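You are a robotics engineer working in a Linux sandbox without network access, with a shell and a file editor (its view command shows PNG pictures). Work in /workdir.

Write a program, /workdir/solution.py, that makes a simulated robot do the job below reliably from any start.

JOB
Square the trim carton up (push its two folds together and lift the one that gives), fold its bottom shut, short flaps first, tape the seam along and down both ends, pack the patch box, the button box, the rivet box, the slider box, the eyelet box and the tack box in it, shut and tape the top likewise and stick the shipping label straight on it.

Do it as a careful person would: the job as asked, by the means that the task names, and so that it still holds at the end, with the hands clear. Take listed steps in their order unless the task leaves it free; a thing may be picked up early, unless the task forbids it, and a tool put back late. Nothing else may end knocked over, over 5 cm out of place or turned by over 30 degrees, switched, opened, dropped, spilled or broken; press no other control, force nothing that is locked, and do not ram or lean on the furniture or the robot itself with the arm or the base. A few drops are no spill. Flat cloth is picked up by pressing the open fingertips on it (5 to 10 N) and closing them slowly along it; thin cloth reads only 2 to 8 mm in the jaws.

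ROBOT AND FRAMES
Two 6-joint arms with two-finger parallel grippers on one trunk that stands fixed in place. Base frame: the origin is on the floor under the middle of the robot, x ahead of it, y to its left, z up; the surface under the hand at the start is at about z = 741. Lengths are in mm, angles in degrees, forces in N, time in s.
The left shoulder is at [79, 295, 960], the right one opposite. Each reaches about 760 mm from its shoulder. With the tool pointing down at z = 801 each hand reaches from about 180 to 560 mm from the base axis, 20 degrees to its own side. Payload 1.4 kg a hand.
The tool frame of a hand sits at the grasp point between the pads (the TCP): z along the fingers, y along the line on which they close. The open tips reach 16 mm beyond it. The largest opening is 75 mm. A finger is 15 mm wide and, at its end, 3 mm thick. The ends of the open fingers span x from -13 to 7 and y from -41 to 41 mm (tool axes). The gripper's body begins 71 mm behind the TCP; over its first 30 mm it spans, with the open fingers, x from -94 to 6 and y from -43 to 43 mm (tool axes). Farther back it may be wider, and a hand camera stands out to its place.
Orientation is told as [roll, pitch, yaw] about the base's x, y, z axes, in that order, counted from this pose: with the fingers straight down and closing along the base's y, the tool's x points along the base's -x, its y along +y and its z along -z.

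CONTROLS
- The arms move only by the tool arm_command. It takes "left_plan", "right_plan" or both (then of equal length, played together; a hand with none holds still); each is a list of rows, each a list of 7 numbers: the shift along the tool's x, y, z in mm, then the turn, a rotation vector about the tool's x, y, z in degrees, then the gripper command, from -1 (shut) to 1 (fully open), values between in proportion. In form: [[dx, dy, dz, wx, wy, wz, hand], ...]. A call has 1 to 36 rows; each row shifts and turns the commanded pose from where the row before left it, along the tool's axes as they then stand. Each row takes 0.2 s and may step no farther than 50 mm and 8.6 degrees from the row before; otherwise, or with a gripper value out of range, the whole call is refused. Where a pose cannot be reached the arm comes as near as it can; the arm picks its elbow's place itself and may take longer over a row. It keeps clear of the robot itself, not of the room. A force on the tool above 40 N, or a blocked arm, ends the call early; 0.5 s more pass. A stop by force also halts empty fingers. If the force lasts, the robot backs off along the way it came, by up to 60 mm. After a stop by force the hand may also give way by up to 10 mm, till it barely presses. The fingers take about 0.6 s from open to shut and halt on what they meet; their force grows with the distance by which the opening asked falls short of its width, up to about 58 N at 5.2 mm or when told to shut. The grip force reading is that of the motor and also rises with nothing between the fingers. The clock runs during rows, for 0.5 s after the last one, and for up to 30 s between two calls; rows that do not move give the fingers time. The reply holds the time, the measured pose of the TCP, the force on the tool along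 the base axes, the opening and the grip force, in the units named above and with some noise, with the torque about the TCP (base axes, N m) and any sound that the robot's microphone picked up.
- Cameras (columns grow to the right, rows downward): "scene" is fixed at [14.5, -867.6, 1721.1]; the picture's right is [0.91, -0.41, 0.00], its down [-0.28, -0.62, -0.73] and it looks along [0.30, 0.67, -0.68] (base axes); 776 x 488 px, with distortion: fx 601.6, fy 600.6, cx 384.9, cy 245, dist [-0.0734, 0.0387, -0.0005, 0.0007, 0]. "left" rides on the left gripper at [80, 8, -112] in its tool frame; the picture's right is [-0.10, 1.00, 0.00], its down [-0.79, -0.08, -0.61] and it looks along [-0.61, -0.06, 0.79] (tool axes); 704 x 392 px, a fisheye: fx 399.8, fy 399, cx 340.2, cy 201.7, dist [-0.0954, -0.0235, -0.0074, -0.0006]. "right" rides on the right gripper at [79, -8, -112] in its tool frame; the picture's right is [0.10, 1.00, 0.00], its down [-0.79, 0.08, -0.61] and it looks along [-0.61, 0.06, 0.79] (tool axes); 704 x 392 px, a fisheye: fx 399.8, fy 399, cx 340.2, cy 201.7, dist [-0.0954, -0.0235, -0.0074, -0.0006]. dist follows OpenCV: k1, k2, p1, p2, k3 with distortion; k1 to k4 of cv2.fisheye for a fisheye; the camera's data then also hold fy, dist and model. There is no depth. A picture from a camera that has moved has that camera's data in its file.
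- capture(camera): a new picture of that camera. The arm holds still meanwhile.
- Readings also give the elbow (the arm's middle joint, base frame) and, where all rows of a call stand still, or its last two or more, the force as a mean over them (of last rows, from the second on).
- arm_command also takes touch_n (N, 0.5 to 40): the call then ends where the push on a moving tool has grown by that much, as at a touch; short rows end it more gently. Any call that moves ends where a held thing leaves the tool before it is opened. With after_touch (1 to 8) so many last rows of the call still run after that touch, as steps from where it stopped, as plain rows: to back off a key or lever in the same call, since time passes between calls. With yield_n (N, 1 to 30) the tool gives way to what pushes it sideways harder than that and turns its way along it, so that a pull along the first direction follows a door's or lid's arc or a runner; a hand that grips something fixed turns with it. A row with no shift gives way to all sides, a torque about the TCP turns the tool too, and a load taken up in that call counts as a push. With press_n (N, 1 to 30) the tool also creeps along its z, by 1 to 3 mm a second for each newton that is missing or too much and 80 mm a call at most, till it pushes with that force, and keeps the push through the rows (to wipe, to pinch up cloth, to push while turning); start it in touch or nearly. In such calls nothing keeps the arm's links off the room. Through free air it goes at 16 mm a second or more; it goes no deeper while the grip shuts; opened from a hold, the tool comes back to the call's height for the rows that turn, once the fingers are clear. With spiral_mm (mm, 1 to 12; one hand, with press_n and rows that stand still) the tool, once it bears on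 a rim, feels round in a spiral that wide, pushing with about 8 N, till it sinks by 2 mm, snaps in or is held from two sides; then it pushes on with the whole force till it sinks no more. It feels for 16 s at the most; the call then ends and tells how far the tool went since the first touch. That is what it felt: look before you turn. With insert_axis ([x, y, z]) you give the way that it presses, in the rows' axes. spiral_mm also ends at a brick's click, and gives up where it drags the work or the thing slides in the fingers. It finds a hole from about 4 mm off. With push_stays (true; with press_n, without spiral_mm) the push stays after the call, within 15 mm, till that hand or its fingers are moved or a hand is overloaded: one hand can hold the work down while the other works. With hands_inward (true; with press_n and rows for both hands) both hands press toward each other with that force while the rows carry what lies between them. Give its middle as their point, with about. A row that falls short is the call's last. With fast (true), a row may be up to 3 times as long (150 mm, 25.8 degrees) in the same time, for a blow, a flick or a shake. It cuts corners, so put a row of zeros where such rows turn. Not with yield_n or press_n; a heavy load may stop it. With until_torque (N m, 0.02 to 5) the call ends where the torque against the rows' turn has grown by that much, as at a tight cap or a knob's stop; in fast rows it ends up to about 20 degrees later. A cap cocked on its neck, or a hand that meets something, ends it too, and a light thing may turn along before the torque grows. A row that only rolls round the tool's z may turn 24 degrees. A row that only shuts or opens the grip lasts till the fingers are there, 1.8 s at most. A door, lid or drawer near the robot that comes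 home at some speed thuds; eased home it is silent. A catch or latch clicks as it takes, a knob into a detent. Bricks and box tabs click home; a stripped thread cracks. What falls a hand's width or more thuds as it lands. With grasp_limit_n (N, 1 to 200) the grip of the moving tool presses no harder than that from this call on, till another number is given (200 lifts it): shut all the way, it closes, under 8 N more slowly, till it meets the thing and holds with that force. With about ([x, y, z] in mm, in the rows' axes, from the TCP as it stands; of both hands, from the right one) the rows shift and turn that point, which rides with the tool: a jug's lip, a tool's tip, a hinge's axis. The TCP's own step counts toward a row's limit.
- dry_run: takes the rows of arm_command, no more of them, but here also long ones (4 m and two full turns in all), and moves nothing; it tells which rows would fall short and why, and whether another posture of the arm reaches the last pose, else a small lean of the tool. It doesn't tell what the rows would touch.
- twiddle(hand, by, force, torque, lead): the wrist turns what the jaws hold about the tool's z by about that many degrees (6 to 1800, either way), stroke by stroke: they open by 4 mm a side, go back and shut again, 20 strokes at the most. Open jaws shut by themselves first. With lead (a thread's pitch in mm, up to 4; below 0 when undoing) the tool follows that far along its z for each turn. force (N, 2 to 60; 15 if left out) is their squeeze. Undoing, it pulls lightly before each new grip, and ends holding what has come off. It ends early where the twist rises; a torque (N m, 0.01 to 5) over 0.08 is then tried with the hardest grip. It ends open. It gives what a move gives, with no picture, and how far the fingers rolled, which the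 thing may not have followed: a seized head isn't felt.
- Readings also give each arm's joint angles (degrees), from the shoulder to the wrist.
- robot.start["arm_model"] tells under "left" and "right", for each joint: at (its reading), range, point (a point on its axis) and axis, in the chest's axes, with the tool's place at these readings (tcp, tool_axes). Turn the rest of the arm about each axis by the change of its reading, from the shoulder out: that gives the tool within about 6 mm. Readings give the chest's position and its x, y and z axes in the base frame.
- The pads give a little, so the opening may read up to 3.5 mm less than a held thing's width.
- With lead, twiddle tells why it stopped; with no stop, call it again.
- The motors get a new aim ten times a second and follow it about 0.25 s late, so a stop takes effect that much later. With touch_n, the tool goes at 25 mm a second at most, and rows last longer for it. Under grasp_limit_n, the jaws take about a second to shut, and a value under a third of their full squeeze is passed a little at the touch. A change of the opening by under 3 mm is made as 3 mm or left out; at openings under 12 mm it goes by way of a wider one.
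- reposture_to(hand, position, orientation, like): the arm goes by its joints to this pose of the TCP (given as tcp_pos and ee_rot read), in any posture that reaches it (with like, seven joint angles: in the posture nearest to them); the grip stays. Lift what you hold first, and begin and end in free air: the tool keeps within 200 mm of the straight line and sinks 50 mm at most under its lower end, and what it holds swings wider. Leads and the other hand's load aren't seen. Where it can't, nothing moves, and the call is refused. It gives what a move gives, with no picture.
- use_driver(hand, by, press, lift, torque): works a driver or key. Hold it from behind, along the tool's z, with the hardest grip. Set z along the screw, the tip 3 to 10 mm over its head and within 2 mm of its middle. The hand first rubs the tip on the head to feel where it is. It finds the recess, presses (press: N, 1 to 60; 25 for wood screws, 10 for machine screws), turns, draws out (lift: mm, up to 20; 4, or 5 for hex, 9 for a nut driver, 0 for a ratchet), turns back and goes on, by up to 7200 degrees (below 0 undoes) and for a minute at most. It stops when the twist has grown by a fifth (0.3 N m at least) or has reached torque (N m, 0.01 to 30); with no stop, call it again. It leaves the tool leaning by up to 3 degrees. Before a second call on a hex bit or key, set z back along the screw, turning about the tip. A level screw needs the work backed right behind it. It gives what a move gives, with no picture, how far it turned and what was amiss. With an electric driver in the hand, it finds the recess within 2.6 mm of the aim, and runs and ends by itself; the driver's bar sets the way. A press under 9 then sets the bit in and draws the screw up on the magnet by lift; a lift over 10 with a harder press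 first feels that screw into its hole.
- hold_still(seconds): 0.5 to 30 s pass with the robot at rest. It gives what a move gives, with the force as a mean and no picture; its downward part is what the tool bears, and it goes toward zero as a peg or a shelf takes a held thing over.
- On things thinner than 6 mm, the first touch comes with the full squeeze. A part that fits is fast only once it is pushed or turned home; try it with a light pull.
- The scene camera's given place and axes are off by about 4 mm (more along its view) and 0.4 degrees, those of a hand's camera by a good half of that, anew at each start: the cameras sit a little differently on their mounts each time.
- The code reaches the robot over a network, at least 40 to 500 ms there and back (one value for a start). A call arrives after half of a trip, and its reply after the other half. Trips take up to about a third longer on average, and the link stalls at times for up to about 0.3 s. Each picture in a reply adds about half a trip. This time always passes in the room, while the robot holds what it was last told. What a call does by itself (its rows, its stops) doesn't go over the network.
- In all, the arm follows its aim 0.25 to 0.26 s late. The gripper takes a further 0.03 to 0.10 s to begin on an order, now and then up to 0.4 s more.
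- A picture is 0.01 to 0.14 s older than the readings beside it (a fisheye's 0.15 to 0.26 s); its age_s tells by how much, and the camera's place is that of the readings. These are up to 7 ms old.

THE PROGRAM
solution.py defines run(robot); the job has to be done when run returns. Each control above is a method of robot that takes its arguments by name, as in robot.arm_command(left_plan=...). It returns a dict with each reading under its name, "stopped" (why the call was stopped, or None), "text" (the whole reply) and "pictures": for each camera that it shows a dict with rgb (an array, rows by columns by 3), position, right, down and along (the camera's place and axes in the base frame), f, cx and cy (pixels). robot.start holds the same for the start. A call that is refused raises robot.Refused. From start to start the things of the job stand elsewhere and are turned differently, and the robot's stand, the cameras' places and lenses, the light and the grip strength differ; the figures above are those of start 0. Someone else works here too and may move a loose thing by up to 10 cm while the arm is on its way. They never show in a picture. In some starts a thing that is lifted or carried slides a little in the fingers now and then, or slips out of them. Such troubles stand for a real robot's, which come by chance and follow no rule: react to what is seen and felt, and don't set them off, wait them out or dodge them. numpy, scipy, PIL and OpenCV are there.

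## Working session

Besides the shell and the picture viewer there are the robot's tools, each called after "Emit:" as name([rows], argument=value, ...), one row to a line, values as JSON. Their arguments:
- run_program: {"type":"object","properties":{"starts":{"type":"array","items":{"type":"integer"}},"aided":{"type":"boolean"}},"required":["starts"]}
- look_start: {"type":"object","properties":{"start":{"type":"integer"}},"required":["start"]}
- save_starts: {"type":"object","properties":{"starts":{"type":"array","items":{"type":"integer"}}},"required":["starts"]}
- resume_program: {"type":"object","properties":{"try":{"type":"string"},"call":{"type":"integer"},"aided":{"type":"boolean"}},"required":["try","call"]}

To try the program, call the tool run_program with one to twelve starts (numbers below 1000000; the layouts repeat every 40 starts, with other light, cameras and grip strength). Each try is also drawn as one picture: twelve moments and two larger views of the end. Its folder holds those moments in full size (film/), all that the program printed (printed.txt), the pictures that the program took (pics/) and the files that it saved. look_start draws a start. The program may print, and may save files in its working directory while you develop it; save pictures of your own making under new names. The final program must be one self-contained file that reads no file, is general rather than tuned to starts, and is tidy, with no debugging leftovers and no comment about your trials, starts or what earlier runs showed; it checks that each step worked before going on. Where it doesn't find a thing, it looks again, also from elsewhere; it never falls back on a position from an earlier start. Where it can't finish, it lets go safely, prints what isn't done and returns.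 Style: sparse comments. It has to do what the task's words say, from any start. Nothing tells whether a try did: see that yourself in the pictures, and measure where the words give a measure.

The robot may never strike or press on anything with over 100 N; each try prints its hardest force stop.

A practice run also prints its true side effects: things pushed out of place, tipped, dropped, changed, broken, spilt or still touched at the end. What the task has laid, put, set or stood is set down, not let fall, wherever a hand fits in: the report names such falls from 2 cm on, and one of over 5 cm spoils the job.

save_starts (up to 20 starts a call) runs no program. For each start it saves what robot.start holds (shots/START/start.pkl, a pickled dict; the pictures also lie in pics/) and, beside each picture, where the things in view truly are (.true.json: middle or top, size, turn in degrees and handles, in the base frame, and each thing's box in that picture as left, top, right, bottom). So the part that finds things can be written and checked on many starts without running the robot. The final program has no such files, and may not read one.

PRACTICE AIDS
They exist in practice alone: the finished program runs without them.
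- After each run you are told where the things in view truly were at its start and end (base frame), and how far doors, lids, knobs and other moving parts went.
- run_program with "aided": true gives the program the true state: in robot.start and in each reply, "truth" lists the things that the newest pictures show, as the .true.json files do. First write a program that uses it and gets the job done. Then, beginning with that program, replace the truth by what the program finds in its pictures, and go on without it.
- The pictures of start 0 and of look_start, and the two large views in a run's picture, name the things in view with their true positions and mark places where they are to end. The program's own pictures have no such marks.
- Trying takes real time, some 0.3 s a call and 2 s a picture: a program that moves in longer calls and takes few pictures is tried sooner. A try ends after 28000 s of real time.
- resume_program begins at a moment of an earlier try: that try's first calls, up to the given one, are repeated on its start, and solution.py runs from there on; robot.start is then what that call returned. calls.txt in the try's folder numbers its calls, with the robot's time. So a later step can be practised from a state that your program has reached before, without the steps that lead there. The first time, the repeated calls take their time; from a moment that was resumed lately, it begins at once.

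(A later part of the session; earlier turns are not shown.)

```bash
cd /workdir && python3 - <<'E'
s=open('src/h_boxes.py').read()
s=s.replace('''        way = [(floor + EZ * z - carton.seam * (10 + 1.7 * tip) + carton.across * 6, axes(-EZ * cos(tip) - carton.seam * sin(tip), carton.seam))
               for z, tip in ((240, 14), (160, 0), (85 + height * 0.9, 0))]
''','''        way = [(floor + EZ * z - carton.seam * (10 + 100 * tip) + carton.across * 6,
                axes(-EZ - (carton.seam + carton.across * 0.6) * tip, carton.seam)) for z, tip in ((240, 0.25), (160, 0), (85 + height * 0.9, 0))]
''')
s=s.replace("self.slide(self.place(400, 30), -15)","self.slide(self.place(392, 35), -15)")
open('src/h_boxes.py','w').write(s)
s=open('src/f_job.py').read()
s=s.replace('''        arms.travel(left=back(nip(carton), 75), grip=opening(45))
''','''        arms.travel(left=back(nip(carton), 75), right=ASIDE, grip=opening(45))
''')
s=s.replace('''WATCH = V(*LOOKS[-1][0])
''','''WATCH, ASIDE = V(*LOOKS[-1][0]), V(-25, -5, 92, 70, 90, 0)
''')
open('src/f_job.py','w').write(s)
m=open('mk.py').read()
m=m.replace('''ZONE = []''','''ZONE = []
_bend = M["Arms"].bend
def bend(self, s, pose, force, point):
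    out = _bend(self, s, pose, force, point); q = self.solve(s, *out[:2])
    if q is None or self.kin[s].margin(q) < 1.1: M["print"]("! #%d %s bent to a limit" % (M["REC"].n + 1, s))
    return pose
M["Arms"].bend = bend''')
m=m.replace('''if (lab(h, k) != "finger" or g != "carton")''','''if (lab(h, k) not in ("finger", "load") or g != "carton" or d[k] < -9 and lab(h, k) == "load")''')
open('mk.py','w').write(m)
E
time V=1 DRY=1 S=7 python3 mk.py t1.py | grep -v -E "^#[0-9]+ (fold|roll|arc|push|picked|packed|shift)" | cut -c1-170
```

```text
mock ok, 953 s (cpu 50)
== 0 look the table over: call 30, t=43 (real 1)
== 1 make room for the carton: call 96, t=165 (real 14)
#98 down
#99 in
#100 up
#118 over
== 2 square the carton up: call 123, t=212 (real 1)
#123 clamp [53. 52.] ((-1, 20), (-1, 15))
#130 clamp [6. 7.] ((-1, 70), (-1, 70))
== 3 stand it bottom up: call 137, t=248 (real 8)
#144 gun w 0.0
== 4 get the tape gun ready: call 150, t=272 (real 0)
== 5 fold the short bottom flaps: call 166, t=298 (real 1)
== 6 fold the long bottom flaps: call 194, t=343 (real 1)
#201 gun w 0.0
#204 over the seam
! #214 r:load-carton3=-12
! #220 r:load-carton5=-12 r:load-carton6=-11
! #221 r:load-carton6=-12 r:load-carton5=-9
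! #222 r:load-carton5=-9 r:load-carton6=-12
! #223 r:load-carton6=-12
! #224 r:load-carton4=-11 r:load-carton5=-11 r:load-carton6=-12 r:load-carton1=-9
! #225 r:load-carton1=-12 r:load-carton5=-11
== 7 tape the bottom: call 242, t=444 (real 1)
#242 clamp [33. 35.] ((-1, 45), (-1, -35))
#249 clamp [29. 28.] ((-1, 0), (-1, 50))
#256 clamp [13. 13.] ((-1, 70), (-1, 70))
#263 clamp [9. 9.] ((-1, 65), (-1, 65))
== 8 turn the carton over: call 270, t=514 (real 14)
! #293 l:cam-carton5=7
! #294 l:cam-carton5=7
! #295 l:cam-carton5=6
! #308 l:cam-carton5=6 l:arm-carton7=2
! #309 l:cam-carton5=6 l:arm-carton7=2
! #310 l:cam-carton5=6 l:arm-carton7=2
! #336 l:cam-carton5=5
! #337 l:cam-carton5=5
! #338 l:cam-carton5=5
! #364 l:cam-carton5=7
! #365 l:cam-carton5=7
! #366 l:cam-carton5=7
== 9 pack the boxes: call 404, t=761 (real 6)
== 10 fold the short top flaps: call 420, t=786 (real 0)
== 11 fold the long top flaps: call 448, t=830 (real 1)
#455 gun w 0.0
#458 over the seam
! #468 r:load-carton3=-12
! #471 r:load-carton7=-9
! #474 r:load-carton5=-12 r:load-carton6=-12
! #475 r:load-carton6=-12 r:load-carton5=-10
! #476 r:load-carton6=-12
! #477 r:load-carton6=-12
! #478 r:load-carton6=-12 r:load-carton4=-11 r:load-carton5=-10
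! #479 r:load-carton1=-12 r:load-carton5=-11
== 12 tape the top: call 496, t=930 (real 1)
#503 gun w 0.0
== 13 put the tape gun back: call 509, t=953 (real 0)

real	0m50.190s
user	0m50.109s
sys	0m0.062s
```

```bash
cd /workdir && cat > allmock.sh <<'E'
#!/bin/bash
# allmock.sh "starts"
for s in $1; do echo $s; done | xargs -P 2 -I{} sh -c 'V=1 DRY=1 S={} OMP_NUM_THREADS=1 OPENBLAS_NUM_THREADS=1 python3 mk.py t1.py > tmp/mock_{}.txt 2>&1'
E
chmod +x allmock.sh; cat > t1.py <<'E'
def run(robot):
    play(mkjob(robot), 0, 4)
E
time ./allmock.sh "$(seq 0 19)"; for s in $(seq 0 19); do echo "-- $s: $(grep -E 'mock ok|Failed|Error' tmp/mock_$s.txt | tail -1) $(grep -E ', in (square_up|stand_on|ready_gun|clear_work|survey)' tmp/mock_$s.txt | sed 's/.*in //') shifts $(grep -c ' shift ' tmp/mock_$s.txt) $(grep clamp tmp/mock_$s.txt | sed 's/.*\(\[.*\]\).*/\1/' | tr '\n' ' ')"; grep '^!' tmp/mock_$s.txt | head -3 | cut -c1-120; done
```

```text
-- 0: Failed: a pose is out of reach square_up shifts 4 
-- 1: Failed: the hands cannot carry the carton from where it is stand_on_its_top shifts 3 [49. 41.] [2. 7.] 
! #69 r:cam-fixed1=4
! #70 r:cam-fixed1=5
! #71 r:cam-fixed1=7
-- 2: Failed: no free way for the arm square_up shifts 2 
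-- 3: Failed: a pose is out of reach square_up shifts 3 
-- 4: Failed: a pose is out of reach square_up shifts 5 
-- 5: Failed: the tack box cannot be reached clear_work_area shifts 0 
! #1 l:joint=5
-- 6: Failed: no free way for the arm square_up shifts 3 
-- 7: mock ok, 272 s (cpu 23)  shifts 5 [53. 52.] [6. 7.] 
-- 8: Failed: no free way for the arm square_up shifts 5 
! #35 r:finger-fixed1=5
-- 9: Failed: no free way for the arm square_up shifts 5 
-- 10: Failed: a pose is out of reach square_up shifts 2 
! #59 r:finger-feeder0=7
-- 11: Failed: a pose is out of reach square_up shifts 3 
-- 12: Failed: the eyelet box cannot be reached clear_work_area shifts 3 
! #35 l:finger-boxes1=4
-- 13: Failed: the button box cannot be reached clear_work_area shifts 1 
-- 14: Failed: no free way for the arm square_up shifts 4 
! #60 l:finger-leaflet0=4
-- 15: mock ok, 230 s (cpu 14)  shifts 4 [55. 48.] [7. 5.] 
! #35 l:cam-fixed1=5
! #36 l:cam-fixed1=5
! #37 l:cam-fixed1=5
-- 16: Failed: no free way for the arm square_up shifts 3 
-- 17: Failed: a pose is out of reach square_up shifts 3 
-- 18: mock ok, 215 s (cpu 15)  shifts 3 [39. 46.] [5. 6.] 
! #61 l:finger-leaflet0=7
! #62 l:finger-leaflet0=7
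! #70 l:body-boxes0=-2
-- 19: Failed: a pose is out of reach square_up shifts 5 
real	1m29.869s
user	2m52.014s
sys	0m1.043s
```

```bash
cd /workdir && cat > tmp/env.py <<'E'
import sys,os
os.chdir('/workdir/tmp')
src="".join(open(f).read() for f in sorted(__import__('glob').glob("/workdir/src/*.py")))+"\nRESUME=None\nSTUBS=True\n"+open('/workdir/devlib.py').read()
exec(src); print=_print
import glob
class _R:
    mock=True; Refused=Exception
def truth(s):
    return {t['name']:t for c in ('scene','left','right') for t in json.load(open(f'/workdir/shots/{s}/pics/000_{c}.true.json'))['things']}
def world(s):
    r=_R(); r.start=pickle.load(open(f'/workdir/shots/{s}/start.pkl','rb')); job=Job(Rec(r)); v=_R(); v.truth=truth(s); views=[v]
    job.table=Table(views); job.expect(find_flat_carton(views)); job.label,job.gun=find_label(views),find_gun(views)
    job.boxes={n:find_box(views,n) for n in BOXES}; job.aside=float(np.clip(0.35*(job.label[0][1]+410),-40,45))
    job.arms.room.update(feeder=[feeder_block(job.label)],gun=gun_blocks(*job.gun),leaflet=job.table.leaflet); job.mind_boxes(); return job
def save(f,ims,cols=None):
    if not isinstance(ims,list): ims=[ims]
    cols=cols or len(ims)
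    ims=[np.dstack([i]*3) if i.ndim==2 else i for i in ims]
    h=max(i.shape[0] for i in ims); w=max(i.shape[1] for i in ims)
    ims=[np.pad(i,((0,h-i.shape[0]+2),(0,w-i.shape[1]+2),(0,0))) for i in ims]
    while len(ims)%cols: ims.append(ims[0]*0)
    cv2.imwrite(f,np.vstack([np.hstack(ims[k:k+cols]) for k in range(0,len(ims),cols)])[:,:,::-1])
E
cat > tmp/q2.py <<'E'
exec(open('/workdir/tmp/env.py').read())
def test(job,carton):
    a=job.arms; a.grip=dict.fromkeys(SIDES,SHUT); a.room.pop('carton',None); a.room.pop('boxes',None); a.room['fixed']=a.room['fixed'][-3:]
    right,far=-carton.seam,-carton.end; pivot=V(*carton.centre[:2],TABLE+1)+right*35
    def f(s,u,h,roll,pitch=0,point=TIP):
        R=turn(far,roll)@axes(-EZ,-far)@turn(EY,pitch); q=a.solve(s,pivot+right*u+EZ*h-R@point,R)
        return '  -/-  ' if q is None else '%3d/%-3d'%(a.kin[s].margin(q),a.clearance({s:q,OTHER[s]:PARK},[s]))
    o=[f('left',-263,0,-50),f('left',-413,130,-45),f('right',193,0,45),f('right',160,50,47)]
    for an,ro,pi in ((45,18,0),(75,-5,-10),(90,-15,-15),(112,-30,-25)): o.append(f('right',175*cos(an),175*sin(an),ro,pi,V(-3,6.5,-6)))
    o+=[f('right',150*cos(134),150*sin(134),-25,-25),f('right',70,200,-10,-25)]
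    return ' '.join(o)
for s in range(20):
    job=world(s); C=job.carton; print('%2d'%s,'%-9s'%I(C.centre[:2]),'%3d'%C.yaw,test(job,C))
for p in ((400,-90),(380,-90),(420,-90),(400,-50),(400,-130),(360,-90)):
    job=world(3); print(p,test(job,job.carton.rested(p,lying(0))))
E
python3 tmp/q2.py
```

```text
 0 475,-137    6  38/57   27/57    -/-     -/-    11/57   23/57   25/57   28/57   30/57   38/57 
 1 331,-105   -6  35/57   13/57   43/3    40/11   41/57   32/57   25/57   12/57   16/41   31/57 
 2 461,-63     5  36/57   13/57   13/-16  12/-4   20/57   21/57   17/57   10/57   10/57   34/57 
 3 467,-168    3  38/57   27/57    -/-     -/-    14/57   26/57   28/57   31/57   34/57   39/57 
 4 388,-242    3  44/57   41/57    -/-     -/-    20/57   35/57   39/57   45/57   48/57   43/57 
 5 469,-15     2  36/56    -/-    28/-14  27/3    23/56   14/56    2/56    -/-     -/-    27/56 
 6 381,-177  -22   9/37    -/-    45/-21  41/-6   42/56   32/56   24/56   10/56   14/56   31/56 
 7 401,-121   -2  36/56   15/56   28/14   26/18   32/56   31/56   26/56   18/56   21/56   37/56 
 8 334,-141    4  38/22   34/56   22/-16  20/3    32/57   35/57   32/57   28/57   32/32   38/57 
 9 348,-98   -13  36/57    -/-    43/-16  40/-2   44/57   30/57   21/57    4/57    8/57   28/57 
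10 441,-117   -8  36/57    -/-    35/15   33/16   33/57   27/57   20/57    7/57    9/57   34/57 
11 380,-116  -14  36/19    -/-    43/9    40/21   42/57   30/57   21/57    6/57    8/57   30/57 
12 470,-170    7  40/57   36/57    -/-     -/-     8/57   25/57   29/57   36/57   38/57   40/57 
13 427,-39     7  36/57   15/57   22/-16  20/3    25/57   23/57   18/57    9/57   10/57   34/57 
14 336,-171   12  25/-20  30/3     6/-16   5/1    26/57   36/57   38/57   39/57   43/30   42/57 
15 372,-229   -6  38/56   28/56   14/55   12/56   29/56   35/56   35/56   33/56   37/56   41/56 
16 464,-165   -5  36/55    -/-    15/-16  14/-4   24/57   27/57   24/57   20/57   22/57   37/57 
17 462,-177  -32   -/-     -/-    41/10   39/29   44/57   26/57   13/57    -/-     -/-    26/57 
18 318,-43     3  36/11   15/57   44/45   41/46   40/57   31/57   23/57    9/57   13/29   32/57 
19 438,-186  -10  36/48    -/-    23/26   21/50   30/57   30/57   26/57   20/57   23/57   37/57 
(400, -90)  36/57   15/57   30/57   28/57   32/57   29/57   24/57   15/57   18/57   36/57 
(380, -90)  36/57   17/57   32/57   30/57   34/57   31/57   25/57   16/57   19/57   36/57 
(420, -90)  36/57   13/57   27/57   25/57   30/57   28/57   23/57   14/57   16/57   36/57 
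(400, -50)  36/57    8/57   38/57   36/57   34/57   27/57   19/57    5/57    6/57   33/57 
(400, -130)  36/57   22/57   22/57   20/57   30/57   31/57   28/57   23/57   26/57   38/57 
(360, -90)  36/57   18/57   35/57   32/57   36/57   32/57   26/57   16/57   19/49   35/57 
```

```bash
cd /workdir && cat > tmp/q3.py <<'E'
exec(open('/workdir/tmp/env.py').read())
for s in range(20):
    job=world(s); a=job.arms; a.grip=dict.fromkeys(SIDES,OPEN); a.room['fixed']=a.room['fixed'][-3:]; a.room.pop('carton'); out=[]
    for name,box in job.boxes.items():
        job.mind_boxes(name)
        if job.packing_grip(box)[0]>6: continue
        grips=[(axis,flip,lean,twist) for twist in (0,15,-15,30,-30) for lean in (0,15,25,35,42) for axis in (1,0) for flip in (1,-1) if axis or (not twist and BOXES[name][0]<=60)]
        r=[a.easiest(h,[(g,approach(box_grip(box,*g))) for g in grips]) for h in SIDES]
        if r[0][0]<12:
            B=a.room.pop('boxes'); r2=[a.easiest(h,[(g,approach(box_grip(box,*g))) for g in grips])[0] for h in SIDES]; a.room['boxes']=B
            out.append('%s %s y%.0f L%.0f%s R%.0f%s alone %s'%(name[:6],I(box[0][:2]),heading(box[1][:,0]),*r[0],*r[1],I(r2)))
    if out: print(s,*out,sep='\n   ')
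E
time python3 tmp/q3.py
```

```text
3
   patch  710,221 y-60 L-31(1, 1, 42, 30) R-99None alone -31,-99
5
   tack b 708,171 y140 L-26(1, -1, 42, 15) R-99None alone -26,-99
6
   tack b 679,185 y3 L-6(1, 1, 42, -15) R-99None alone 4,-99
7
   patch  633,15 y-124 L-99None R33(1, -1, 42, -30) alone -99,33
   eyelet 635,-131 y81 L-99None R55(0, 1, 42, 0) alone -99,55
8
   button 229,138 y151 L2(1, -1, 0, -30) R15(1, 1, 42, -15) alone 2,15
12
   tack b 625,65 y-139 L2(1, -1, 42, -15) R-99None alone 43,-99
13
   button 692,176 y-91 L-99None R-99None alone -99,-99
   rivet  700,280 y-112 L-26(0, -1, 42, 0) R-99None alone -26,-99
17
   tack b 681,181 y-18 L1(1, 1, 42, 30) R-99None alone 12,-99
real	3m59.927s
user	3m59.081s
sys	0m0.132s
```

```bash
cd /workdir && python3 - <<'E'
s=open('src/a_math.py').read()
s=s.replace('''        self.base = np.zeros(3)

''','''        self.base = np.zeros(3)
        self.sign = np.sign(self.pt[0, 1])

''')
s=s.replace('''    def ik(self, p, R, q, n=40):''','''    def rough(self, p, R):
        """The elbow-up joint angles in closed form, whatever the joints' limits; None if the pose is too far."""
        x, y, z = p + R @ V(-43.7, 0, -166.5) - self.base - V(*self.pt[0, :2], self.pt[1, 2])
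        forward, sideways = V(x, y, 0) / math.hypot(x, y), V(-y, x, 0) / math.hypot(x, y)
        pitch = math.atan2(R[:, 2] @ forward, R[2, 2]) % (2 * math.pi)
        x, z = math.hypot(x, y) - 20 - 73.9 * math.sin(pitch), z - 73.9 * math.cos(pitch)
        bend = (x * x + z * z - 264.05 ** 2 - 252.2 ** 2) / (2 * 264.05 * 252.2)
        if abs(bend) > 0.999:
            return None
        bend = math.acos(bend)
        shoulder = math.atan2(x, z) - math.atan2(252.2 * math.sin(bend), 264.05 + 252.2 * math.cos(bend))
        axis = EZ * math.sin(pitch) - forward * math.cos(pitch)
        q = np.degrees([-self.sign * math.atan2(forward[1], forward[0]), shoulder, bend, pitch - shoulder - bend,
                        math.acos(np.clip(-self.sign * R[:, 2] @ sideways, -1, 1)), self.sign * math.atan2(-R[:, 1] @ axis, -R[:, 0] @ axis)])
        return q + V(0, 0, 13.74, -13.74, 0, 0)

    def ik(self, p, R, q, n=40):''')
open('src/a_math.py','w').write(s)
E
cat > tmp/q4.py <<'E'
exec(open('/workdir/dev2.py').read())
a=arms(7); rng=np.random.default_rng(0)
for s in SIDES:
    k=a.kin[s]
    for i in range(4):
        q=rng.uniform((-40,0,40,-70,15,-110),(65,70,140,84,165,110)); print(s,q,k.rough(*k.chain(q)[:2])-q)
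E
cd /workdir && python3 tmp/q4.py
```

```text
left [ 26.9  18.9  44.1 -67.5 137.   90.8] [  0.1   0.1  -0.2 360.   -0.   -0.1]
left [  23.7   51.1   94.4   74.   137.4 -109.4] [-0.   0.  -0.1  0.1  0.  -0. ]
left [ 50.    2.4 113.  -42.9 144.5   9.1] [ 0.   0.1  0.  -0.1  0.  -0. ]
left [ -8.5  29.6  42.8 -50.9 115.6  32.4] [ 0.   0.1 -0.1  0.   0.  -0. ]
right [ 24.6  26.9 139.7  81.  117.8  33.1] [ 0.1 -0.  -0.   0.1 -0.1  0. ]
right [ 32.3  27.2  53.5  41.1  93.8 -41.7] [-0.  -0.1  0.2 -0.1 -0.  -0. ]
right [ 11.   62.3 133.4 -14.9 100.7 -39.2] [-0.  0.  0. -0.  0. -0.]
right [22.4 23.7 79.2 67.1 49.1 27.1] [-0.  -0.1  0.1  0.   0.   0. ]
```

```bash
cd /workdir && python3 - <<'E'
s=open('src/a_math.py').read()
s=s.replace("return q + V(0, 0, 13.74, -13.74, 0, 0)","return wrap(q + V(0, 0, 13.74, -13.74, 0, 0))")
open('src/a_math.py','w').write(s)
s=open('src/b_arms.py').read()
i,j=s.index('    def solve('),s.index('    def easiest(')
s=s[:i]+'''    def solve(self, s, p, R):
        """Joint angles for a pose, or None."""
        q = self.kin[s].rough(p, R)
        if q is None or self.kin[s].margin(q) < -0.5:
            return None
        q, miss = self.kin[s].ik(p, R, q)
        return q if miss < 0.5 else None

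    def ease(self, s, poses, floor=-99):
        """The least room, in the joints and around the arm, along a row of poses; gives up at floor."""
        qs = [self.kin[s].rough(*pose[:2]) for pose in poses]
        least = min(-99 if q is None else min(self.kin[s].margin(q), q[2] - 22) for q in qs)
        for q in qs:
            if least > floor:
                least = min(least, 2 * self.clearance({OTHER[s]: PARK, s: q}, [s]))
        return least

'''+s[j:]
s=s.replace("block((860, 0, 860), (140, 900, 160))","block((960, 0, 1000), (100, 900, 300))")
s=s.replace('''        self.room = {"fixed": [block((700, 0, TABLE - 100), (560, 1500, 100)), block((42, 0, 765), (123, 430, 100)),
                               block((960, 0, 1000), (100, 900, 300)), block((-48, 0, 1200), (45, 45, 400))]}
''','''        self.room = {"table": [block((700, 0, TABLE - 100), (560, 1500, 100))],
                     "fixed": [block((42, 0, 765), (123, 430, 100)), block((960, 0, 1000), (100, 900, 300)), block((-48, 0, 1200), (45, 45, 400))]}
''')
s=s.replace('''    def correct(self, errors):''','''    @contextmanager
    def supposing(self, grip, *without):
        """For planning: the fingers stand at grip, and some things don't count as obstacles."""
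        room, grips = self.room, self.grip
        self.room, self.grip = {name: group for name, group in room.items() if name not in without}, dict.fromkeys(SIDES, grip)
        try:
            yield
        finally:
            self.room, self.grip = room, grips

    def correct(self, errors):''')
open('src/b_arms.py','w').write(s)
s=open('src/a_math.py').read()
s=s.replace("import math\n","import math\nfrom contextlib import contextmanager\n"); open('src/a_math.py','w').write(s)
m=open('mk.py').read()
m=m.replace('(lab(h, k), g, j) not in (("load", "fixed", 0), ("finger", "fixed", 0))','(lab(h, k), g) not in (("load", "table"), ("finger", "table"))'); open('mk.py','w').write(m)
d=open('devlib.py').read()
d=d.replace('''a = job.arms; fixed = a.room["fixed"]''','''a = job.arms; fixed = {k: a.room[k] for k in ("fixed", "table")}''').replace('''a.room["fixed"] = fixed''','''a.room.update(fixed)'''); open('devlib.py','w').write(d)

s=open('src/e_grips.py').read()
s=s.replace('''class Clamp:''','''class Squaring:
    """Fingertip poses about the flat carton, measured from the fold that stays on the table."""
    # Angle of the rising wall, and roll and pitch of the finger that leads it.
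    ARC = ((30, 32, 0), (45, 18, 0), (60, 6, -5), (75, -5, -10), (90, -15, -17), (102, -24, -23), (112, -28, -28))
    OVERBEND = ((122, -25, -28), (134, -25, -28))

    def __init__(self, carton):
        self.right, self.far = -carton.seam, -carton.end
        self.pivot = V(*carton.centre[:2], TABLE + 1) + self.right * (LONG - SHORT)

    def finger(self, u, h, roll, pitch=0, point=TIP):
        R = turn(self.far, roll) @ axes(-EZ, -self.far) @ turn(EY, pitch)
        return (self.pivot + self.right * u + EZ * h - R @ point, R, SHUT), point

    def left_fold(self, off, h=1, roll=-50):
        return self.finger(-2 * LONG - 3 - off, h, roll)

    def right_fold(self, off, h=1):
        return self.finger(2 * SHORT + off, h, 46)

    def arc(self, angle, roll, pitch):
        radius, point = (2 * SHORT + 2, V(-3, 6.5, -6)) if angle < 120 else (150, TIP)
        return self.finger(radius * cos(angle), radius * sin(angle) + 2, roll, pitch, point)

    def on_top(self, s, h=8):
        return self.finger(-150 if s == "left" else 70, h, -18 * SIGN[s])

    def key_poses(self, s):
        if s == "left":
            return [pose for pose, _ in (self.left_fold(18), self.left_fold(18, 45), self.left_fold(110, 60, -58))]
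        return [pose for pose, _ in (self.right_fold(20), self.right_fold(20, 45), *(self.arc(*row) for row in self.ARC + self.OVERBEND))]


class Clamp:''')
open('src/e_grips.py','w').write(s)

s=open('src/f_job.py').read()
i,j=s.index('    def square_up('),s.index('    def carry(')
s=s[:i]+'''    def squaring_room(self, carton):
        outline = np.array([carton.centre + carton.seam * u + carton.end * v for u in range(-208, 209, 52) for v in (-135, 0, 135)])
        with self.arms.supposing(SHUT, "carton", "table"):
            near = [b for name in ("feeder", "gun", "leaflet", "boxes") for b in self.arms.room[name]]
            return min(distance(outline, near), *(self.arms.ease(s, Squaring(carton).key_poses(s)) for s in SIDES))

    def centre_flat_carton(self):
        """Drags the flat carton under two fingertips to where both hands get at its folds."""
        arms, carton = self.arms, self.carton
        goal = max((carton.rested((x, y), lying(yaw)) for x in (400, 385, 370) for y in range(-140, -19, 10) for yaw in (0, 5, -5)),
                   key=lambda c: min(self.squaring_room(c), 22) - abs(c.yaw) / 2 - abs(c.centre[0] - 400) / 10 - abs(c.centre[1] + 100) / 30)
        note("flat carton from %s %.0f to %s %.0f room %.0f" % (carton.centre, carton.yaw, goal.centre, goal.yaw, self.squaring_room(goal)))
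        if self.squaring_room(carton) > min(14, self.squaring_room(goal) - 3):
            return
        lag = {s: np.zeros(3) for s in SIDES}

        def pressing(at, force, h=8):
            aims = {s: Squaring(at).on_top(s, h) for s in SIDES}
            return {s: arms.bend(s, pose, lag[s] - EZ * force, tip) for s, (pose, tip) in aims.items()}

        arms.travel(grip=SHUT, **pressing(carton, 0, 55))
        del arms.room["carton"]
        arms.go(step=12, **pressing(carton, 8))
        for f in (0.15, 0.35, 0.55, 0.75, 0.9, 1, 1):
            at = carton.rested(carton.centre + (goal.centre - carton.centre) * f, lying(carton.yaw + (goal.yaw - carton.yaw) * f * f))
            arms.go(step=12, **pressing(at, 8))
            lag.update({s: np.clip(0.4 * lag[s] + 0.6 * arms.force(s, TIP), -7, 7) * V(1, 1, 0) for s in SIDES})
            note("drag %.1f lag %s %s" % (f, *lag.values()), self)
        lag.update({s: np.zeros(3) for s in SIDES})
        arms.go(step=12, **pressing(goal, 0, 55))
        self.expect(goal)
        self.watch()

    def square_up(self):
        self.centre_flat_carton()
        arms, carton = self.arms, self.carton
        plan = Squaring(carton)

        def finger(s, aim, push=0.0, down=0.0):
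            return arms.bend(s, aim[0], plan.right * SIGN[s] * push - EZ * down, aim[1])

        def both(left, right, push, down=(6, 0), step=8):
            arms.go(left=finger("left", left, push, down[0]), right=finger("right", right, push, down[1]), step=step)
            note("both %d" % push, self, plan.pivot, plan.right)
            return norm(arms.point("left", TIP) - arms.point("right", TIP))

        arms.travel(left=plan.left_fold(18, 45)[0], right=plan.right_fold(20, 45)[0], margin=20)
        del arms.room["carton"]
        both(plan.left_fold(18), plan.right_fold(20), 0, (3, 2), 15)
        both(plan.left_fold(0), plan.right_fold(-14), 3, (6, 1))
        flat = both(plan.left_fold(0), plan.right_fold(-14, 45), 6)
        for push in range(9, 34, 3):
            if both(plan.left_fold(0), plan.right_fold(-14, 50), push, step=5) < flat - 7:
                break
        plan.pivot += plan.right * ((arms.point("left", TIP) - plan.pivot) @ plan.right + 2 * LONG + 3)
        for row in plan.ARC:
            both(plan.left_fold(0, roll=-54), plan.arc(*row), 4.5, (6, np.interp(row[0], (30, 75, 112), (-1.5, 0, 4))))
        arms.go(left=[plan.left_fold(45, 22, -60)[0], plan.left_fold(110, 60, -58)[0]], step=25)
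        arms.go(right=[finger("right", plan.arc(*row), 2.5, 8) for row in plan.OVERBEND], step=8)
        note("over", self, plan.pivot, plan.right)
        arms.go(right=arms.cmd["right"], rows=8)
        arms.go(right=[plan.arc(122, -20, -28)[0], finger("right", plan.arc(110, -20, -28), -2), finger("right", plan.arc(90, -15, -25), -4),
                       plan.finger(70, 200, -10, -25)[0]], step=14)
        self.expect(Carton(carton.centre, carton.R, 90).rested(plan.pivot - plan.right * LONG, carton.R))
        self.watch()

    def clamp(self, axis, place, R):
        """The least room that a carry leaves with the best grips of both hands, and that carry."""
        clamp = Clamp(self.carton, axis, place, R)
        with self.arms.supposing(SHUT, "carton"):
            rooms, clamp.how = zip(*(self.arms.easiest(s, clamp.options(s)) for s in SIDES))
        note("clamp %s %s" % (np.round(rooms), clamp.how))
        return min(rooms), clamp

'''+s[j:]
s=s.replace("plan.right_fold(20, 45)[0], margin=20)","plan.right_fold(20, 45)[0], grip=SHUT, margin=20)")
open('src/f_job.py','w').write(s)
E
cat > report.sh <<'E'
#!/bin/bash
for s in $1; do f=tmp/mock_$s.txt; echo "-- $s: $(grep -E 'mock ok|Failed|Error' $f | tail -1) $(grep -E ', in [a-z_]+$' $f | sed 's/.*in //' | tail -n +4 | tr '\n' '>') sh$(grep -c ' shift ' $f) $(grep 'flat carton' $f | sed 's/.*to //') $(grep clamp $f | sed 's/.*\(\[.*\]\).*/\1/' | tr -d '.\n')"; grep '^!' $f | grep -v -E "${3:-zzz}" | head -${2:-3} | cut -c1-120; done
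E
chmod +x report.sh; time ./allmock.sh "$(seq 0 19)"; ./report.sh "$(seq 0 19)" 2
```

```text
-- 0: mock ok, 257 s (cpu 6)  sh4 [400.  -90.  746.8] 0 room 22 [51 53][4 6]
-- 1: Failed: the hands cannot carry the carton from where it is tip_over>bring> sh3 [ 370.  -100.   746.8] 0 room 24 [48 52][2 7]
-- 2: Failed: the hands cannot carry the carton from where it is tip_over>bring> sh2 [ 370.  -120.   746.8] -5 room 22 [52 48][-4  6]
-- 3: mock ok, 227 s (cpu 6)  sh3 [ 400.  -100.   746.8] 0 room 21 [53 52][6 6]
! #102 l:body-boxes3=6
-- 4: mock ok, 268 s (cpu 6)  sh5 [ 400.  -120.   746.8] -5 room 22 [53 51][6 5]
! #127 l:body-boxes2=4
-- 5: Failed: a pose is out of reach set_down>go>play> sh1  
! #1 l:joint=5
-- 6: Failed: a pose is out of reach pressing>bend>bend> sh3 [ 385.  -110.   746.8] 0 room 21 
-- 7: mock ok, 272 s (cpu 6)  sh5 [ 385.  -100.   746.8] 0 room 23 [53 52][6 6]
-- 8: Failed: a pose is out of reach finger>bend>bend> sh5 [370.  -20.  746.8] -5 room -9 
! #35 r:finger-fixed0=5
! #85 l:finger-leaflet0=7
-- 9: Failed: the hands cannot carry the carton from where it is tip_over>bring> sh5 [385.  -90.  746.8] 0 room 22 [51 52][3 7]
-- 10: mock ok, 204 s (cpu 5)  sh2 [ 385.  -100.   746.8] 0 room 23 [52 52][6 6]
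! #89 l:body-boxes3=8
-- 11: Failed: a pose is out of reach go>play> sh3 [ 370.  -140.   746.8] -5 room -19 
-- 12: Failed: the eyelet box cannot be reached shift_box> sh3  
! #35 l:finger-boxes1=4
-- 13: Failed: the button box cannot be reached shift_box> sh1  
-- 14: Failed: there is no room to regrip the tape gun  sh4 [370.  -50.  746.8] 5 room -6 [46 52][6 6]
! #60 l:finger-leaflet0=4
! #95 l:finger-boxes2=-1 l:body-boxes2=1 r:wrist-feeder0=3
-- 15: mock ok, 243 s (cpu 6)  sh4 [ 400.  -120.   746.8] -5 room 22 [53 51][7 5]
! #35 l:cam-fixed0=5
! #36 l:cam-fixed0=5
-- 16: Failed: a pose is out of reach pressing>bend>bend> sh3 [ 370.  -120.   746.8] -5 room 22 
-- 17: Failed: a pose is out of reach pressing>bend>bend> sh3 [ 400.  -100.   746.8] 0 room 21 
-- 18: mock ok, 233 s (cpu 6)  sh3 [385.  -70.  746.8] 0 room 18 [51 53][5 6]
! #61 l:finger-leaflet0=7
! #62 l:finger-leaflet0=7
-- 19: Failed: a pose is out of reach pressing>bend>bend> sh5 [400.  -90.  746.8] 0 room 22 
real	0m49.959s
user	1m37.321s
sys	0m1.070s
```

```bash
cd /workdir && sed -i 's/H = axes(along \* cos(35) - out \* sin(35)/H = axes(along * cos(self.LEAN) - out * sin(self.LEAN)/; s/^    def __init__(self, carton, axis, place, R):/    LEAN = 35\n\n    def __init__(self, carton, axis, place, R):/' src/e_grips.py && python3 - <<'E'
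s=open('/workdir/src/e_grips.py').read(); s=s.replace('(axis 1)."""\n\n    LEAN','(axis 1)."""\n    LEAN'); open('/workdir/src/e_grips.py','w').write(s)
E
cat > tmp/q5.py <<'E'
exec(open('/workdir/tmp/env.py').read())
job=world(7); a=job.arms; a.room['boxes']=[]; a.room['leaflet']=[]; a.room['feeder']=[]; a.room['gun']=[]
def why(s,cl,how):
    w=(99,'')
    for k,P in enumerate(dict(cl.options(s))[how]):
        q=a.kin[s].rough(*P[:2]); m=np.minimum(q-a.kin[s].lim[:,0],a.kin[s].lim[:,1]-q)
        w=min(w,(m.min(),'j%d@%d'%(m.argmin(),k)))
        Pp,r=a.spheres(s,q)
        for g in ('table','fixed'):
            d=min(distance([p],a.room[g])-rr for p,rr in zip(Pp[:-2],r)); w=min(w,(2*d,g+'@%d'%k))
        w=min(w,(2*(cdist(Pp[:-13],Pp[-6:])-r[:-13,None]-r[-6:]).min(),'self@%d'%k))
    return '%.0f %s %s'%(*w,how)
for name,R0,fl in (('raise',lying(0),(0,)*8),('flip1',upright(0),(90,)*4+(0,)*4),('flip2',turn(EY,90)@upright(0),(90,)*4+(0,)*4)):
  for lean in (30,35,41):
    Clamp.LEAN=lean; out=[]
    for p0,p1 in (((435,0),(400,0)),((435,0),(370,0)),((460,0),(400,0)),((415,0),(370,0))):
        job.expect(Carton((0,0,0),R0,90,fl).rested(p0,R0)); room,cl=job.clamp(0,p0 and p1,np.round(turn(EY,90)@R0))
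        with a.supposing(SHUT,'carton'): out.append('%d>%d: %s'%(p0[0],p1[0],why('left',cl,cl.how[0])))
    print(name,lean,' | '.join(out))
E
python3 tmp/q5.py
```

```text
#0 clamp [4. 4.] ((-1, 70), (-1, 70))
#0 clamp [6. 6.] ((-1, 70), (-1, 70))
#0 clamp [4. 4.] ((-1, 70), (-1, 70))
#0 clamp [4. 4.] ((-1, 65), (-1, 65))
raise 30 435>400: 4 j3@6 (-1, 70) | 435>370: 6 j3@0 (-1, 70) | 460>400: 4 j3@6 (-1, 70) | 415>370: 4 j3@6 (-1, 65)
#0 clamp [6. 6.] ((-1, 70), (-1, 70))
#0 clamp [6. 6.] ((-1, 65), (-1, 65))
#0 clamp [7. 7.] ((-1, 70), (-1, 70))
#0 clamp [6. 6.] ((-1, 65), (-1, 65))
raise 35 435>400: 6 j3@1 (-1, 70) | 435>370: 6 j3@6 (-1, 65) | 460>400: 7 j3@6 (-1, 70) | 415>370: 6 j3@6 (-1, 65)
#0 clamp [6. 6.] ((-1, 70), (-1, 70))
#0 clamp [10. 10.] ((-1, 65), (-1, 65))
#0 clamp [10. 10.] ((-1, 70), (-1, 70))
#0 clamp [10. 10.] ((-1, 65), (-1, 65))
raise 41 435>400: 6 j3@1 (-1, 70) | 435>370: 10 j3@6 (-1, 65) | 460>400: 10 table@0 (-1, 70) | 415>370: 10 j3@6 (-1, 65)
#0 clamp [12. 12.] ((-1, 70), (-1, 70))
#0 clamp [15. 15.] ((-1, 65), (-1, 65))
#0 clamp [16. 16.] ((-1, 70), (-1, 70))
#0 clamp [11. 11.] ((-1, 65), (-1, 65))
flip1 30 435>400: 12 j2@0 (-1, 70) | 435>370: 15 j3@6 (-1, 65) | 460>400: 16 j3@6 (-1, 70) | 415>370: 11 j2@0 (-1, 65)
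#0 clamp [13. 13.] ((-1, 70), (-1, 70))
#0 clamp [16. 16.] ((-1, 65), (-1, 65))
#0 clamp [18. 18.] ((-1, 70), (-1, 70))
#0 clamp [12. 12.] ((-1, 65), (-1, 65))
flip1 35 435>400: 13 j2@0 (-1, 70) | 435>370: 16 j2@0 (-1, 65) | 460>400: 18 j3@6 (-1, 70) | 415>370: 12 j2@0 (-1, 65)
#0 clamp [15. 15.] ((-1, 70), (-1, 70))
#0 clamp [18. 18.] ((-1, 65), (-1, 65))
#0 clamp [21. 21.] ((-1, 70), (-1, 70))
#0 clamp [14. 14.] ((-1, 60), (-1, 60))
flip1 41 435>400: 15 j2@0 (-1, 70) | 435>370: 18 j2@0 (-1, 65) | 460>400: 21 j3@8 (-1, 70) | 415>370: 14 j3@8 (-1, 60)
#0 clamp [10. 10.] ((-1, 65), (-1, 65))
#0 clamp [11. 11.] ((-1, 65), (-1, 65))
#0 clamp [10. 10.] ((-1, 65), (-1, 65))
#0 clamp [10. 10.] ((-1, 60), (-1, 60))
flip2 30 435>400: 10 j3@6 (-1, 65) | 435>370: 11 j2@0 (-1, 65) | 460>400: 10 j3@6 (-1, 65) | 415>370: 10 j2@0 (-1, 60)
#0 clamp [12. 12.] ((-1, 65), (-1, 65))
#0 clamp [12. 12.] ((-1, 65), (-1, 65))
#0 clamp [12. 12.] ((-1, 65), (-1, 65))
#0 clamp [11. 11.] ((-1, 60), (-1, 60))
flip2 35 435>400: 12 j3@6 (-1, 65) | 435>370: 12 j2@0 (-1, 65) | 460>400: 12 j3@6 (-1, 65) | 415>370: 11 j2@0 (-1, 60)
#0 clamp [15. 15.] ((-1, 65), (-1, 65))
#0 clamp [15. 15.] ((-1, 60), (-1, 60))
#0 clamp [15. 15.] ((-1, 65), (-1, 65))
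#0 clamp [13. 13.] ((-1, 60), (-1, 60))
flip2 41 435>400: 15 j2@0 (-1, 65) | 435>370: 15 j3@8 (-1, 60) | 460>400: 15 j3@8 (-1, 65) | 415>370: 13 j2@0 (-1, 60)
```

```bash
cd /workdir && cat > tmp/q6.py <<'E'
exec(open('/workdir/tmp/env.py').read())
def why(a,s,poses):
    w=(99,'')
    for k,P in enumerate(poses):
        q=a.kin[s].rough(*P[:2])
        if q is None: return 'far@%d'%k
        m=np.minimum(q-a.kin[s].lim[:,0],a.kin[s].lim[:,1]-q)
        w=min(w,(m.min(),'j%d@%d'%(m.argmin(),k)))
        Pp,r=a.spheres(s,q)
        for g in a.room:
            d=[distance([p],a.room[g])-rr for p,rr in zip(Pp[:-2],r)]; w=min(w,(2*min(d),g+'@%d(%d)'%(k,np.argmin(d))))
    return '%.0f %s'%w
if __name__=='__main__':
  for st in (8,11,14):
    job=world(st); a=job.arms; a.room['boxes']=[]; print(st,job.label[0],job.gun[0])
    for p,yaw in (((370,-20),-5),((370,-60),0),((350,-60),0),((350,-100),0),((335,-100),0),((350,-80),-8),((350,-80),-15)):
        C=job.carton.rested(p,lying(yaw))
        outline = np.array([C.centre + C.seam * u + C.end * v for u in range(-208, 209, 52) for v in (-135, 0, 135)])
        with a.supposing(SHUT,'carton','table'): print('  ',p,yaw,[round(distance(outline,a.room[g])) for g in ('feeder','leaflet','gun')],[why(a,s,Squaring(C).key_poses(s)) for s in SIDES])
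E
python3 tmp/q6.py; grep -B1 -A12 "after call" tmp/mock_5.txt | head -30; grep shift tmp/mock_{5,12,13}.txt | grep -v File
```

```text
8 [ 450. -415.  815.] [ 404.8 -620.7  769. ]
   (370, -20) -5 [119, 112, 303] ['7 j3@2', '-9 j3@10']
   (370, -60) 0 [90, 125, 273] ['26 j3@2', '-32 feeder@0(32)']
   (350, -60) 0 [90, 145, 274] ['28 j3@2', '-32 feeder@0(32)']
   (350, -100) 0 [50, 145, 234] ['30 j4@2', '-32 feeder@0(32)']
   (335, -100) 0 [50, 160, 233] ['30 j4@2', '-4 feeder@0(33)']
   (350, -80) -8 [53, 117, 235] ['17 j3@2', '12 j3@8']
   (350, -80) -15 [42, 96, 222] ['-0 j3@2', '-41 fixed@0(48)']
11 [ 449. -405.  815.] [ 404.2 -610.7  769. ]
   (370, -20) -5 [108, 62, 293] ['7 j3@2', '-22 feeder@0(32)']
   (370, -60) 0 [78, 80, 264] ['26 j3@2', '-32 feeder@0(32)']
   (350, -60) 0 [79, 100, 264] ['28 j3@2', '-32 feeder@0(32)']
   (350, -100) 0 [39, 100, 225] ['30 j4@2', '-32 feeder@0(32)']
   (335, -100) 0 [39, 115, 223] ['30 j4@2', '-6 feeder@0(33)']
   (350, -80) -8 [43, 72, 225] ['17 j3@2', '12 j3@8']
   (350, -80) -15 [33, 51, 212] ['-0 j3@2', '-42 fixed@0(48)']
14 [ 450. -465.  815.] [ 404.8 -670.7  769. ]
   (370, -20) -5 [169, 97, 353] ['7 j3@2', '-9 j3@10']
   (370, -60) 0 [140, 110, 323] ['26 j3@2', '-13 feeder@0(44)']
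   (350, -60) 0 [140, 130, 324] ['28 j3@2', '11 feeder@0(44)']
   (350, -100) 0 [100, 130, 284] ['30 j4@2', '-32 feeder@0(32)']
   (335, -100) 0 [100, 145, 283] ['30 j4@2', '-3 feeder@0(32)']
   (350, -80) -8 [103, 102, 285] ['17 j3@2', '12 j3@8']
   (350, -80) -15 [92, 81, 272] ['-0 j3@2', '-42 fixed@0(48)']
after call 41   File "/built.py", line 1323, in play
    t = _time.time(); step(); REC.write(step=k)
  File "/built.py", line 1214, in clear_work_area
    self.shift_box(min(names, key=lambda name: self.boxes[name][0][0]), self.in_the_way)
  File "/built.py", line 1191, in shift_box
    return self.set_down(s, name, self.pick(s, name, how), goals[max(ranked)[1]])
  File "/built.py", line 1201, in set_down
    arms.go(**{s: [back(arms.cmd[s], 70)] * 3})
  File "/built.py", line 396, in go
    return self.play(paths, **options)
  File "/built.py", line 362, in play
    raise Failed("a pose is out of reach")
Failed: a pose is out of reach
tmp/mock_5.txt:    self.shift_box(min(names, key=lambda name: self.boxes[name][0][0]), self.in_the_way)
tmp/mock_5.txt:#30 shift tack box left (1, -1, 42, 30) from [708. 171.] to [370. 500.] room 18
tmp/mock_12.txt:    self.shift_box(min(names, key=lambda name: self.boxes[name][0][0]), self.in_the_way)
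tmp/mock_12.txt:#30 shift rivet box left (1, -1, 0, 0) from [348. 204.] to [410. 400.] room 28
tmp/mock_12.txt:#43 shift button box left (1, -1, 0, 0) from [434. 199.] to [490. 340.] room 25
tmp/mock_12.txt:#55 shift patch box left (1, 1, 0, 0) from [545. 222.] to [310. 400.] room 38
tmp/mock_13.txt:    self.shift_box(min(names, key=lambda name: self.boxes[name][0][0]), self.in_the_way)
tmp/mock_13.txt:#30 shift patch box left (1, 1, 0, 0) from [462. 240.] to [390. 480.] room 31
```

```bash
cd /workdir && cat > tmp/q7.py <<'E'
exec(open('/workdir/tmp/env.py').read())
job=world(14); a=job.arms
with a.supposing(opening(60),'carton','gun','boxes','feeder'):
  for yaw in (-15,0,15,40,50,60,75,90,105,120):
    print('yaw',yaw,end=': ')
    for x in (270,310,350,400):
        print(x,' '.join('%d/%d'%tuple(max(-9,a.ease('right',approach(gun_grip((V(x,y,769)+rz(yaw)@EX*35,rz(yaw)),f),90,80))) for f in (1,-1)) for y in (-680,-600,-520,-440)),end=' | ')
    print()
E
python3 tmp/q7.py
```

```text
yaw -15: 270 13/-8 13/-9 13/-9 -9/-9 | 310 13/-9 13/-9 13/-9 -9/-9 | 350 13/-9 13/-9 13/-9 13/-9 | 400 13/-9 13/-9 13/-9 13/-9 | 
yaw 0: 270 13/7 13/4 13/-2 -9/-9 | 310 13/2 13/-2 13/-9 -9/-9 | 350 13/-2 13/-8 13/-9 13/-9 | 400 13/-8 13/-9 13/-9 13/-9 | 
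yaw 15: 270 13/7 13/7 13/7 13/-9 | 310 13/7 13/7 13/7 13/-3 | 350 13/7 13/7 13/1 13/-9 | 400 13/7 13/2 13/-5 13/-9 | 
yaw 40: 270 4/7 9/7 13/7 13/7 | 310 9/7 13/7 13/7 13/7 | 350 8/6 13/7 13/7 13/7 | 400 0/-9 13/7 13/7 13/7 | 
yaw 50: 270 -5/0 -1/7 5/7 13/7 | 310 0/-3 4/7 11/7 13/7 | 350 -2/-9 9/7 13/7 13/7 | 400 -9/-9 13/7 13/7 13/7 | 
yaw 60: 270 -9/-9 -9/7 -4/7 5/7 | 310 -9/-9 -5/7 1/7 11/7 | 350 -9/-9 0/7 6/7 13/7 | 400 -9/-9 4/4 12/7 13/7 | 
yaw 75: 270 -9/-9 -9/6 -9/7 -8/7 | 310 -9/-9 -9/2 -9/7 -2/7 | 350 -9/-9 -9/-3 -8/7 1/7 | 400 -9/-9 -9/-9 -2/7 6/7 | 
yaw 90: 270 -9/-9 -9/-1 -9/7 -9/7 | 310 -9/-9 -9/-8 -9/7 -9/7 | 350 -9/-9 -9/-9 -9/7 -9/7 | 400 -9/-9 -9/-9 -9/0 -8/7 | 
yaw 105: 270 -9/-9 -9/-7 -9/7 -9/7 | 310 -9/-9 -9/-9 -9/6 -9/7 | 350 -9/-9 -9/-9 -9/0 -9/7 | 400 -9/-9 -9/-9 -9/-9 -9/7 | 
yaw 120: 270 -9/-9 -9/-9 -9/7 -9/7 | 310 -9/-9 -9/-9 -9/2 -9/7 | 350 -9/-9 -9/-9 -9/-5 -9/7 | 400 -9/-9 -9/-9 -9/-9 -9/0 | 
```

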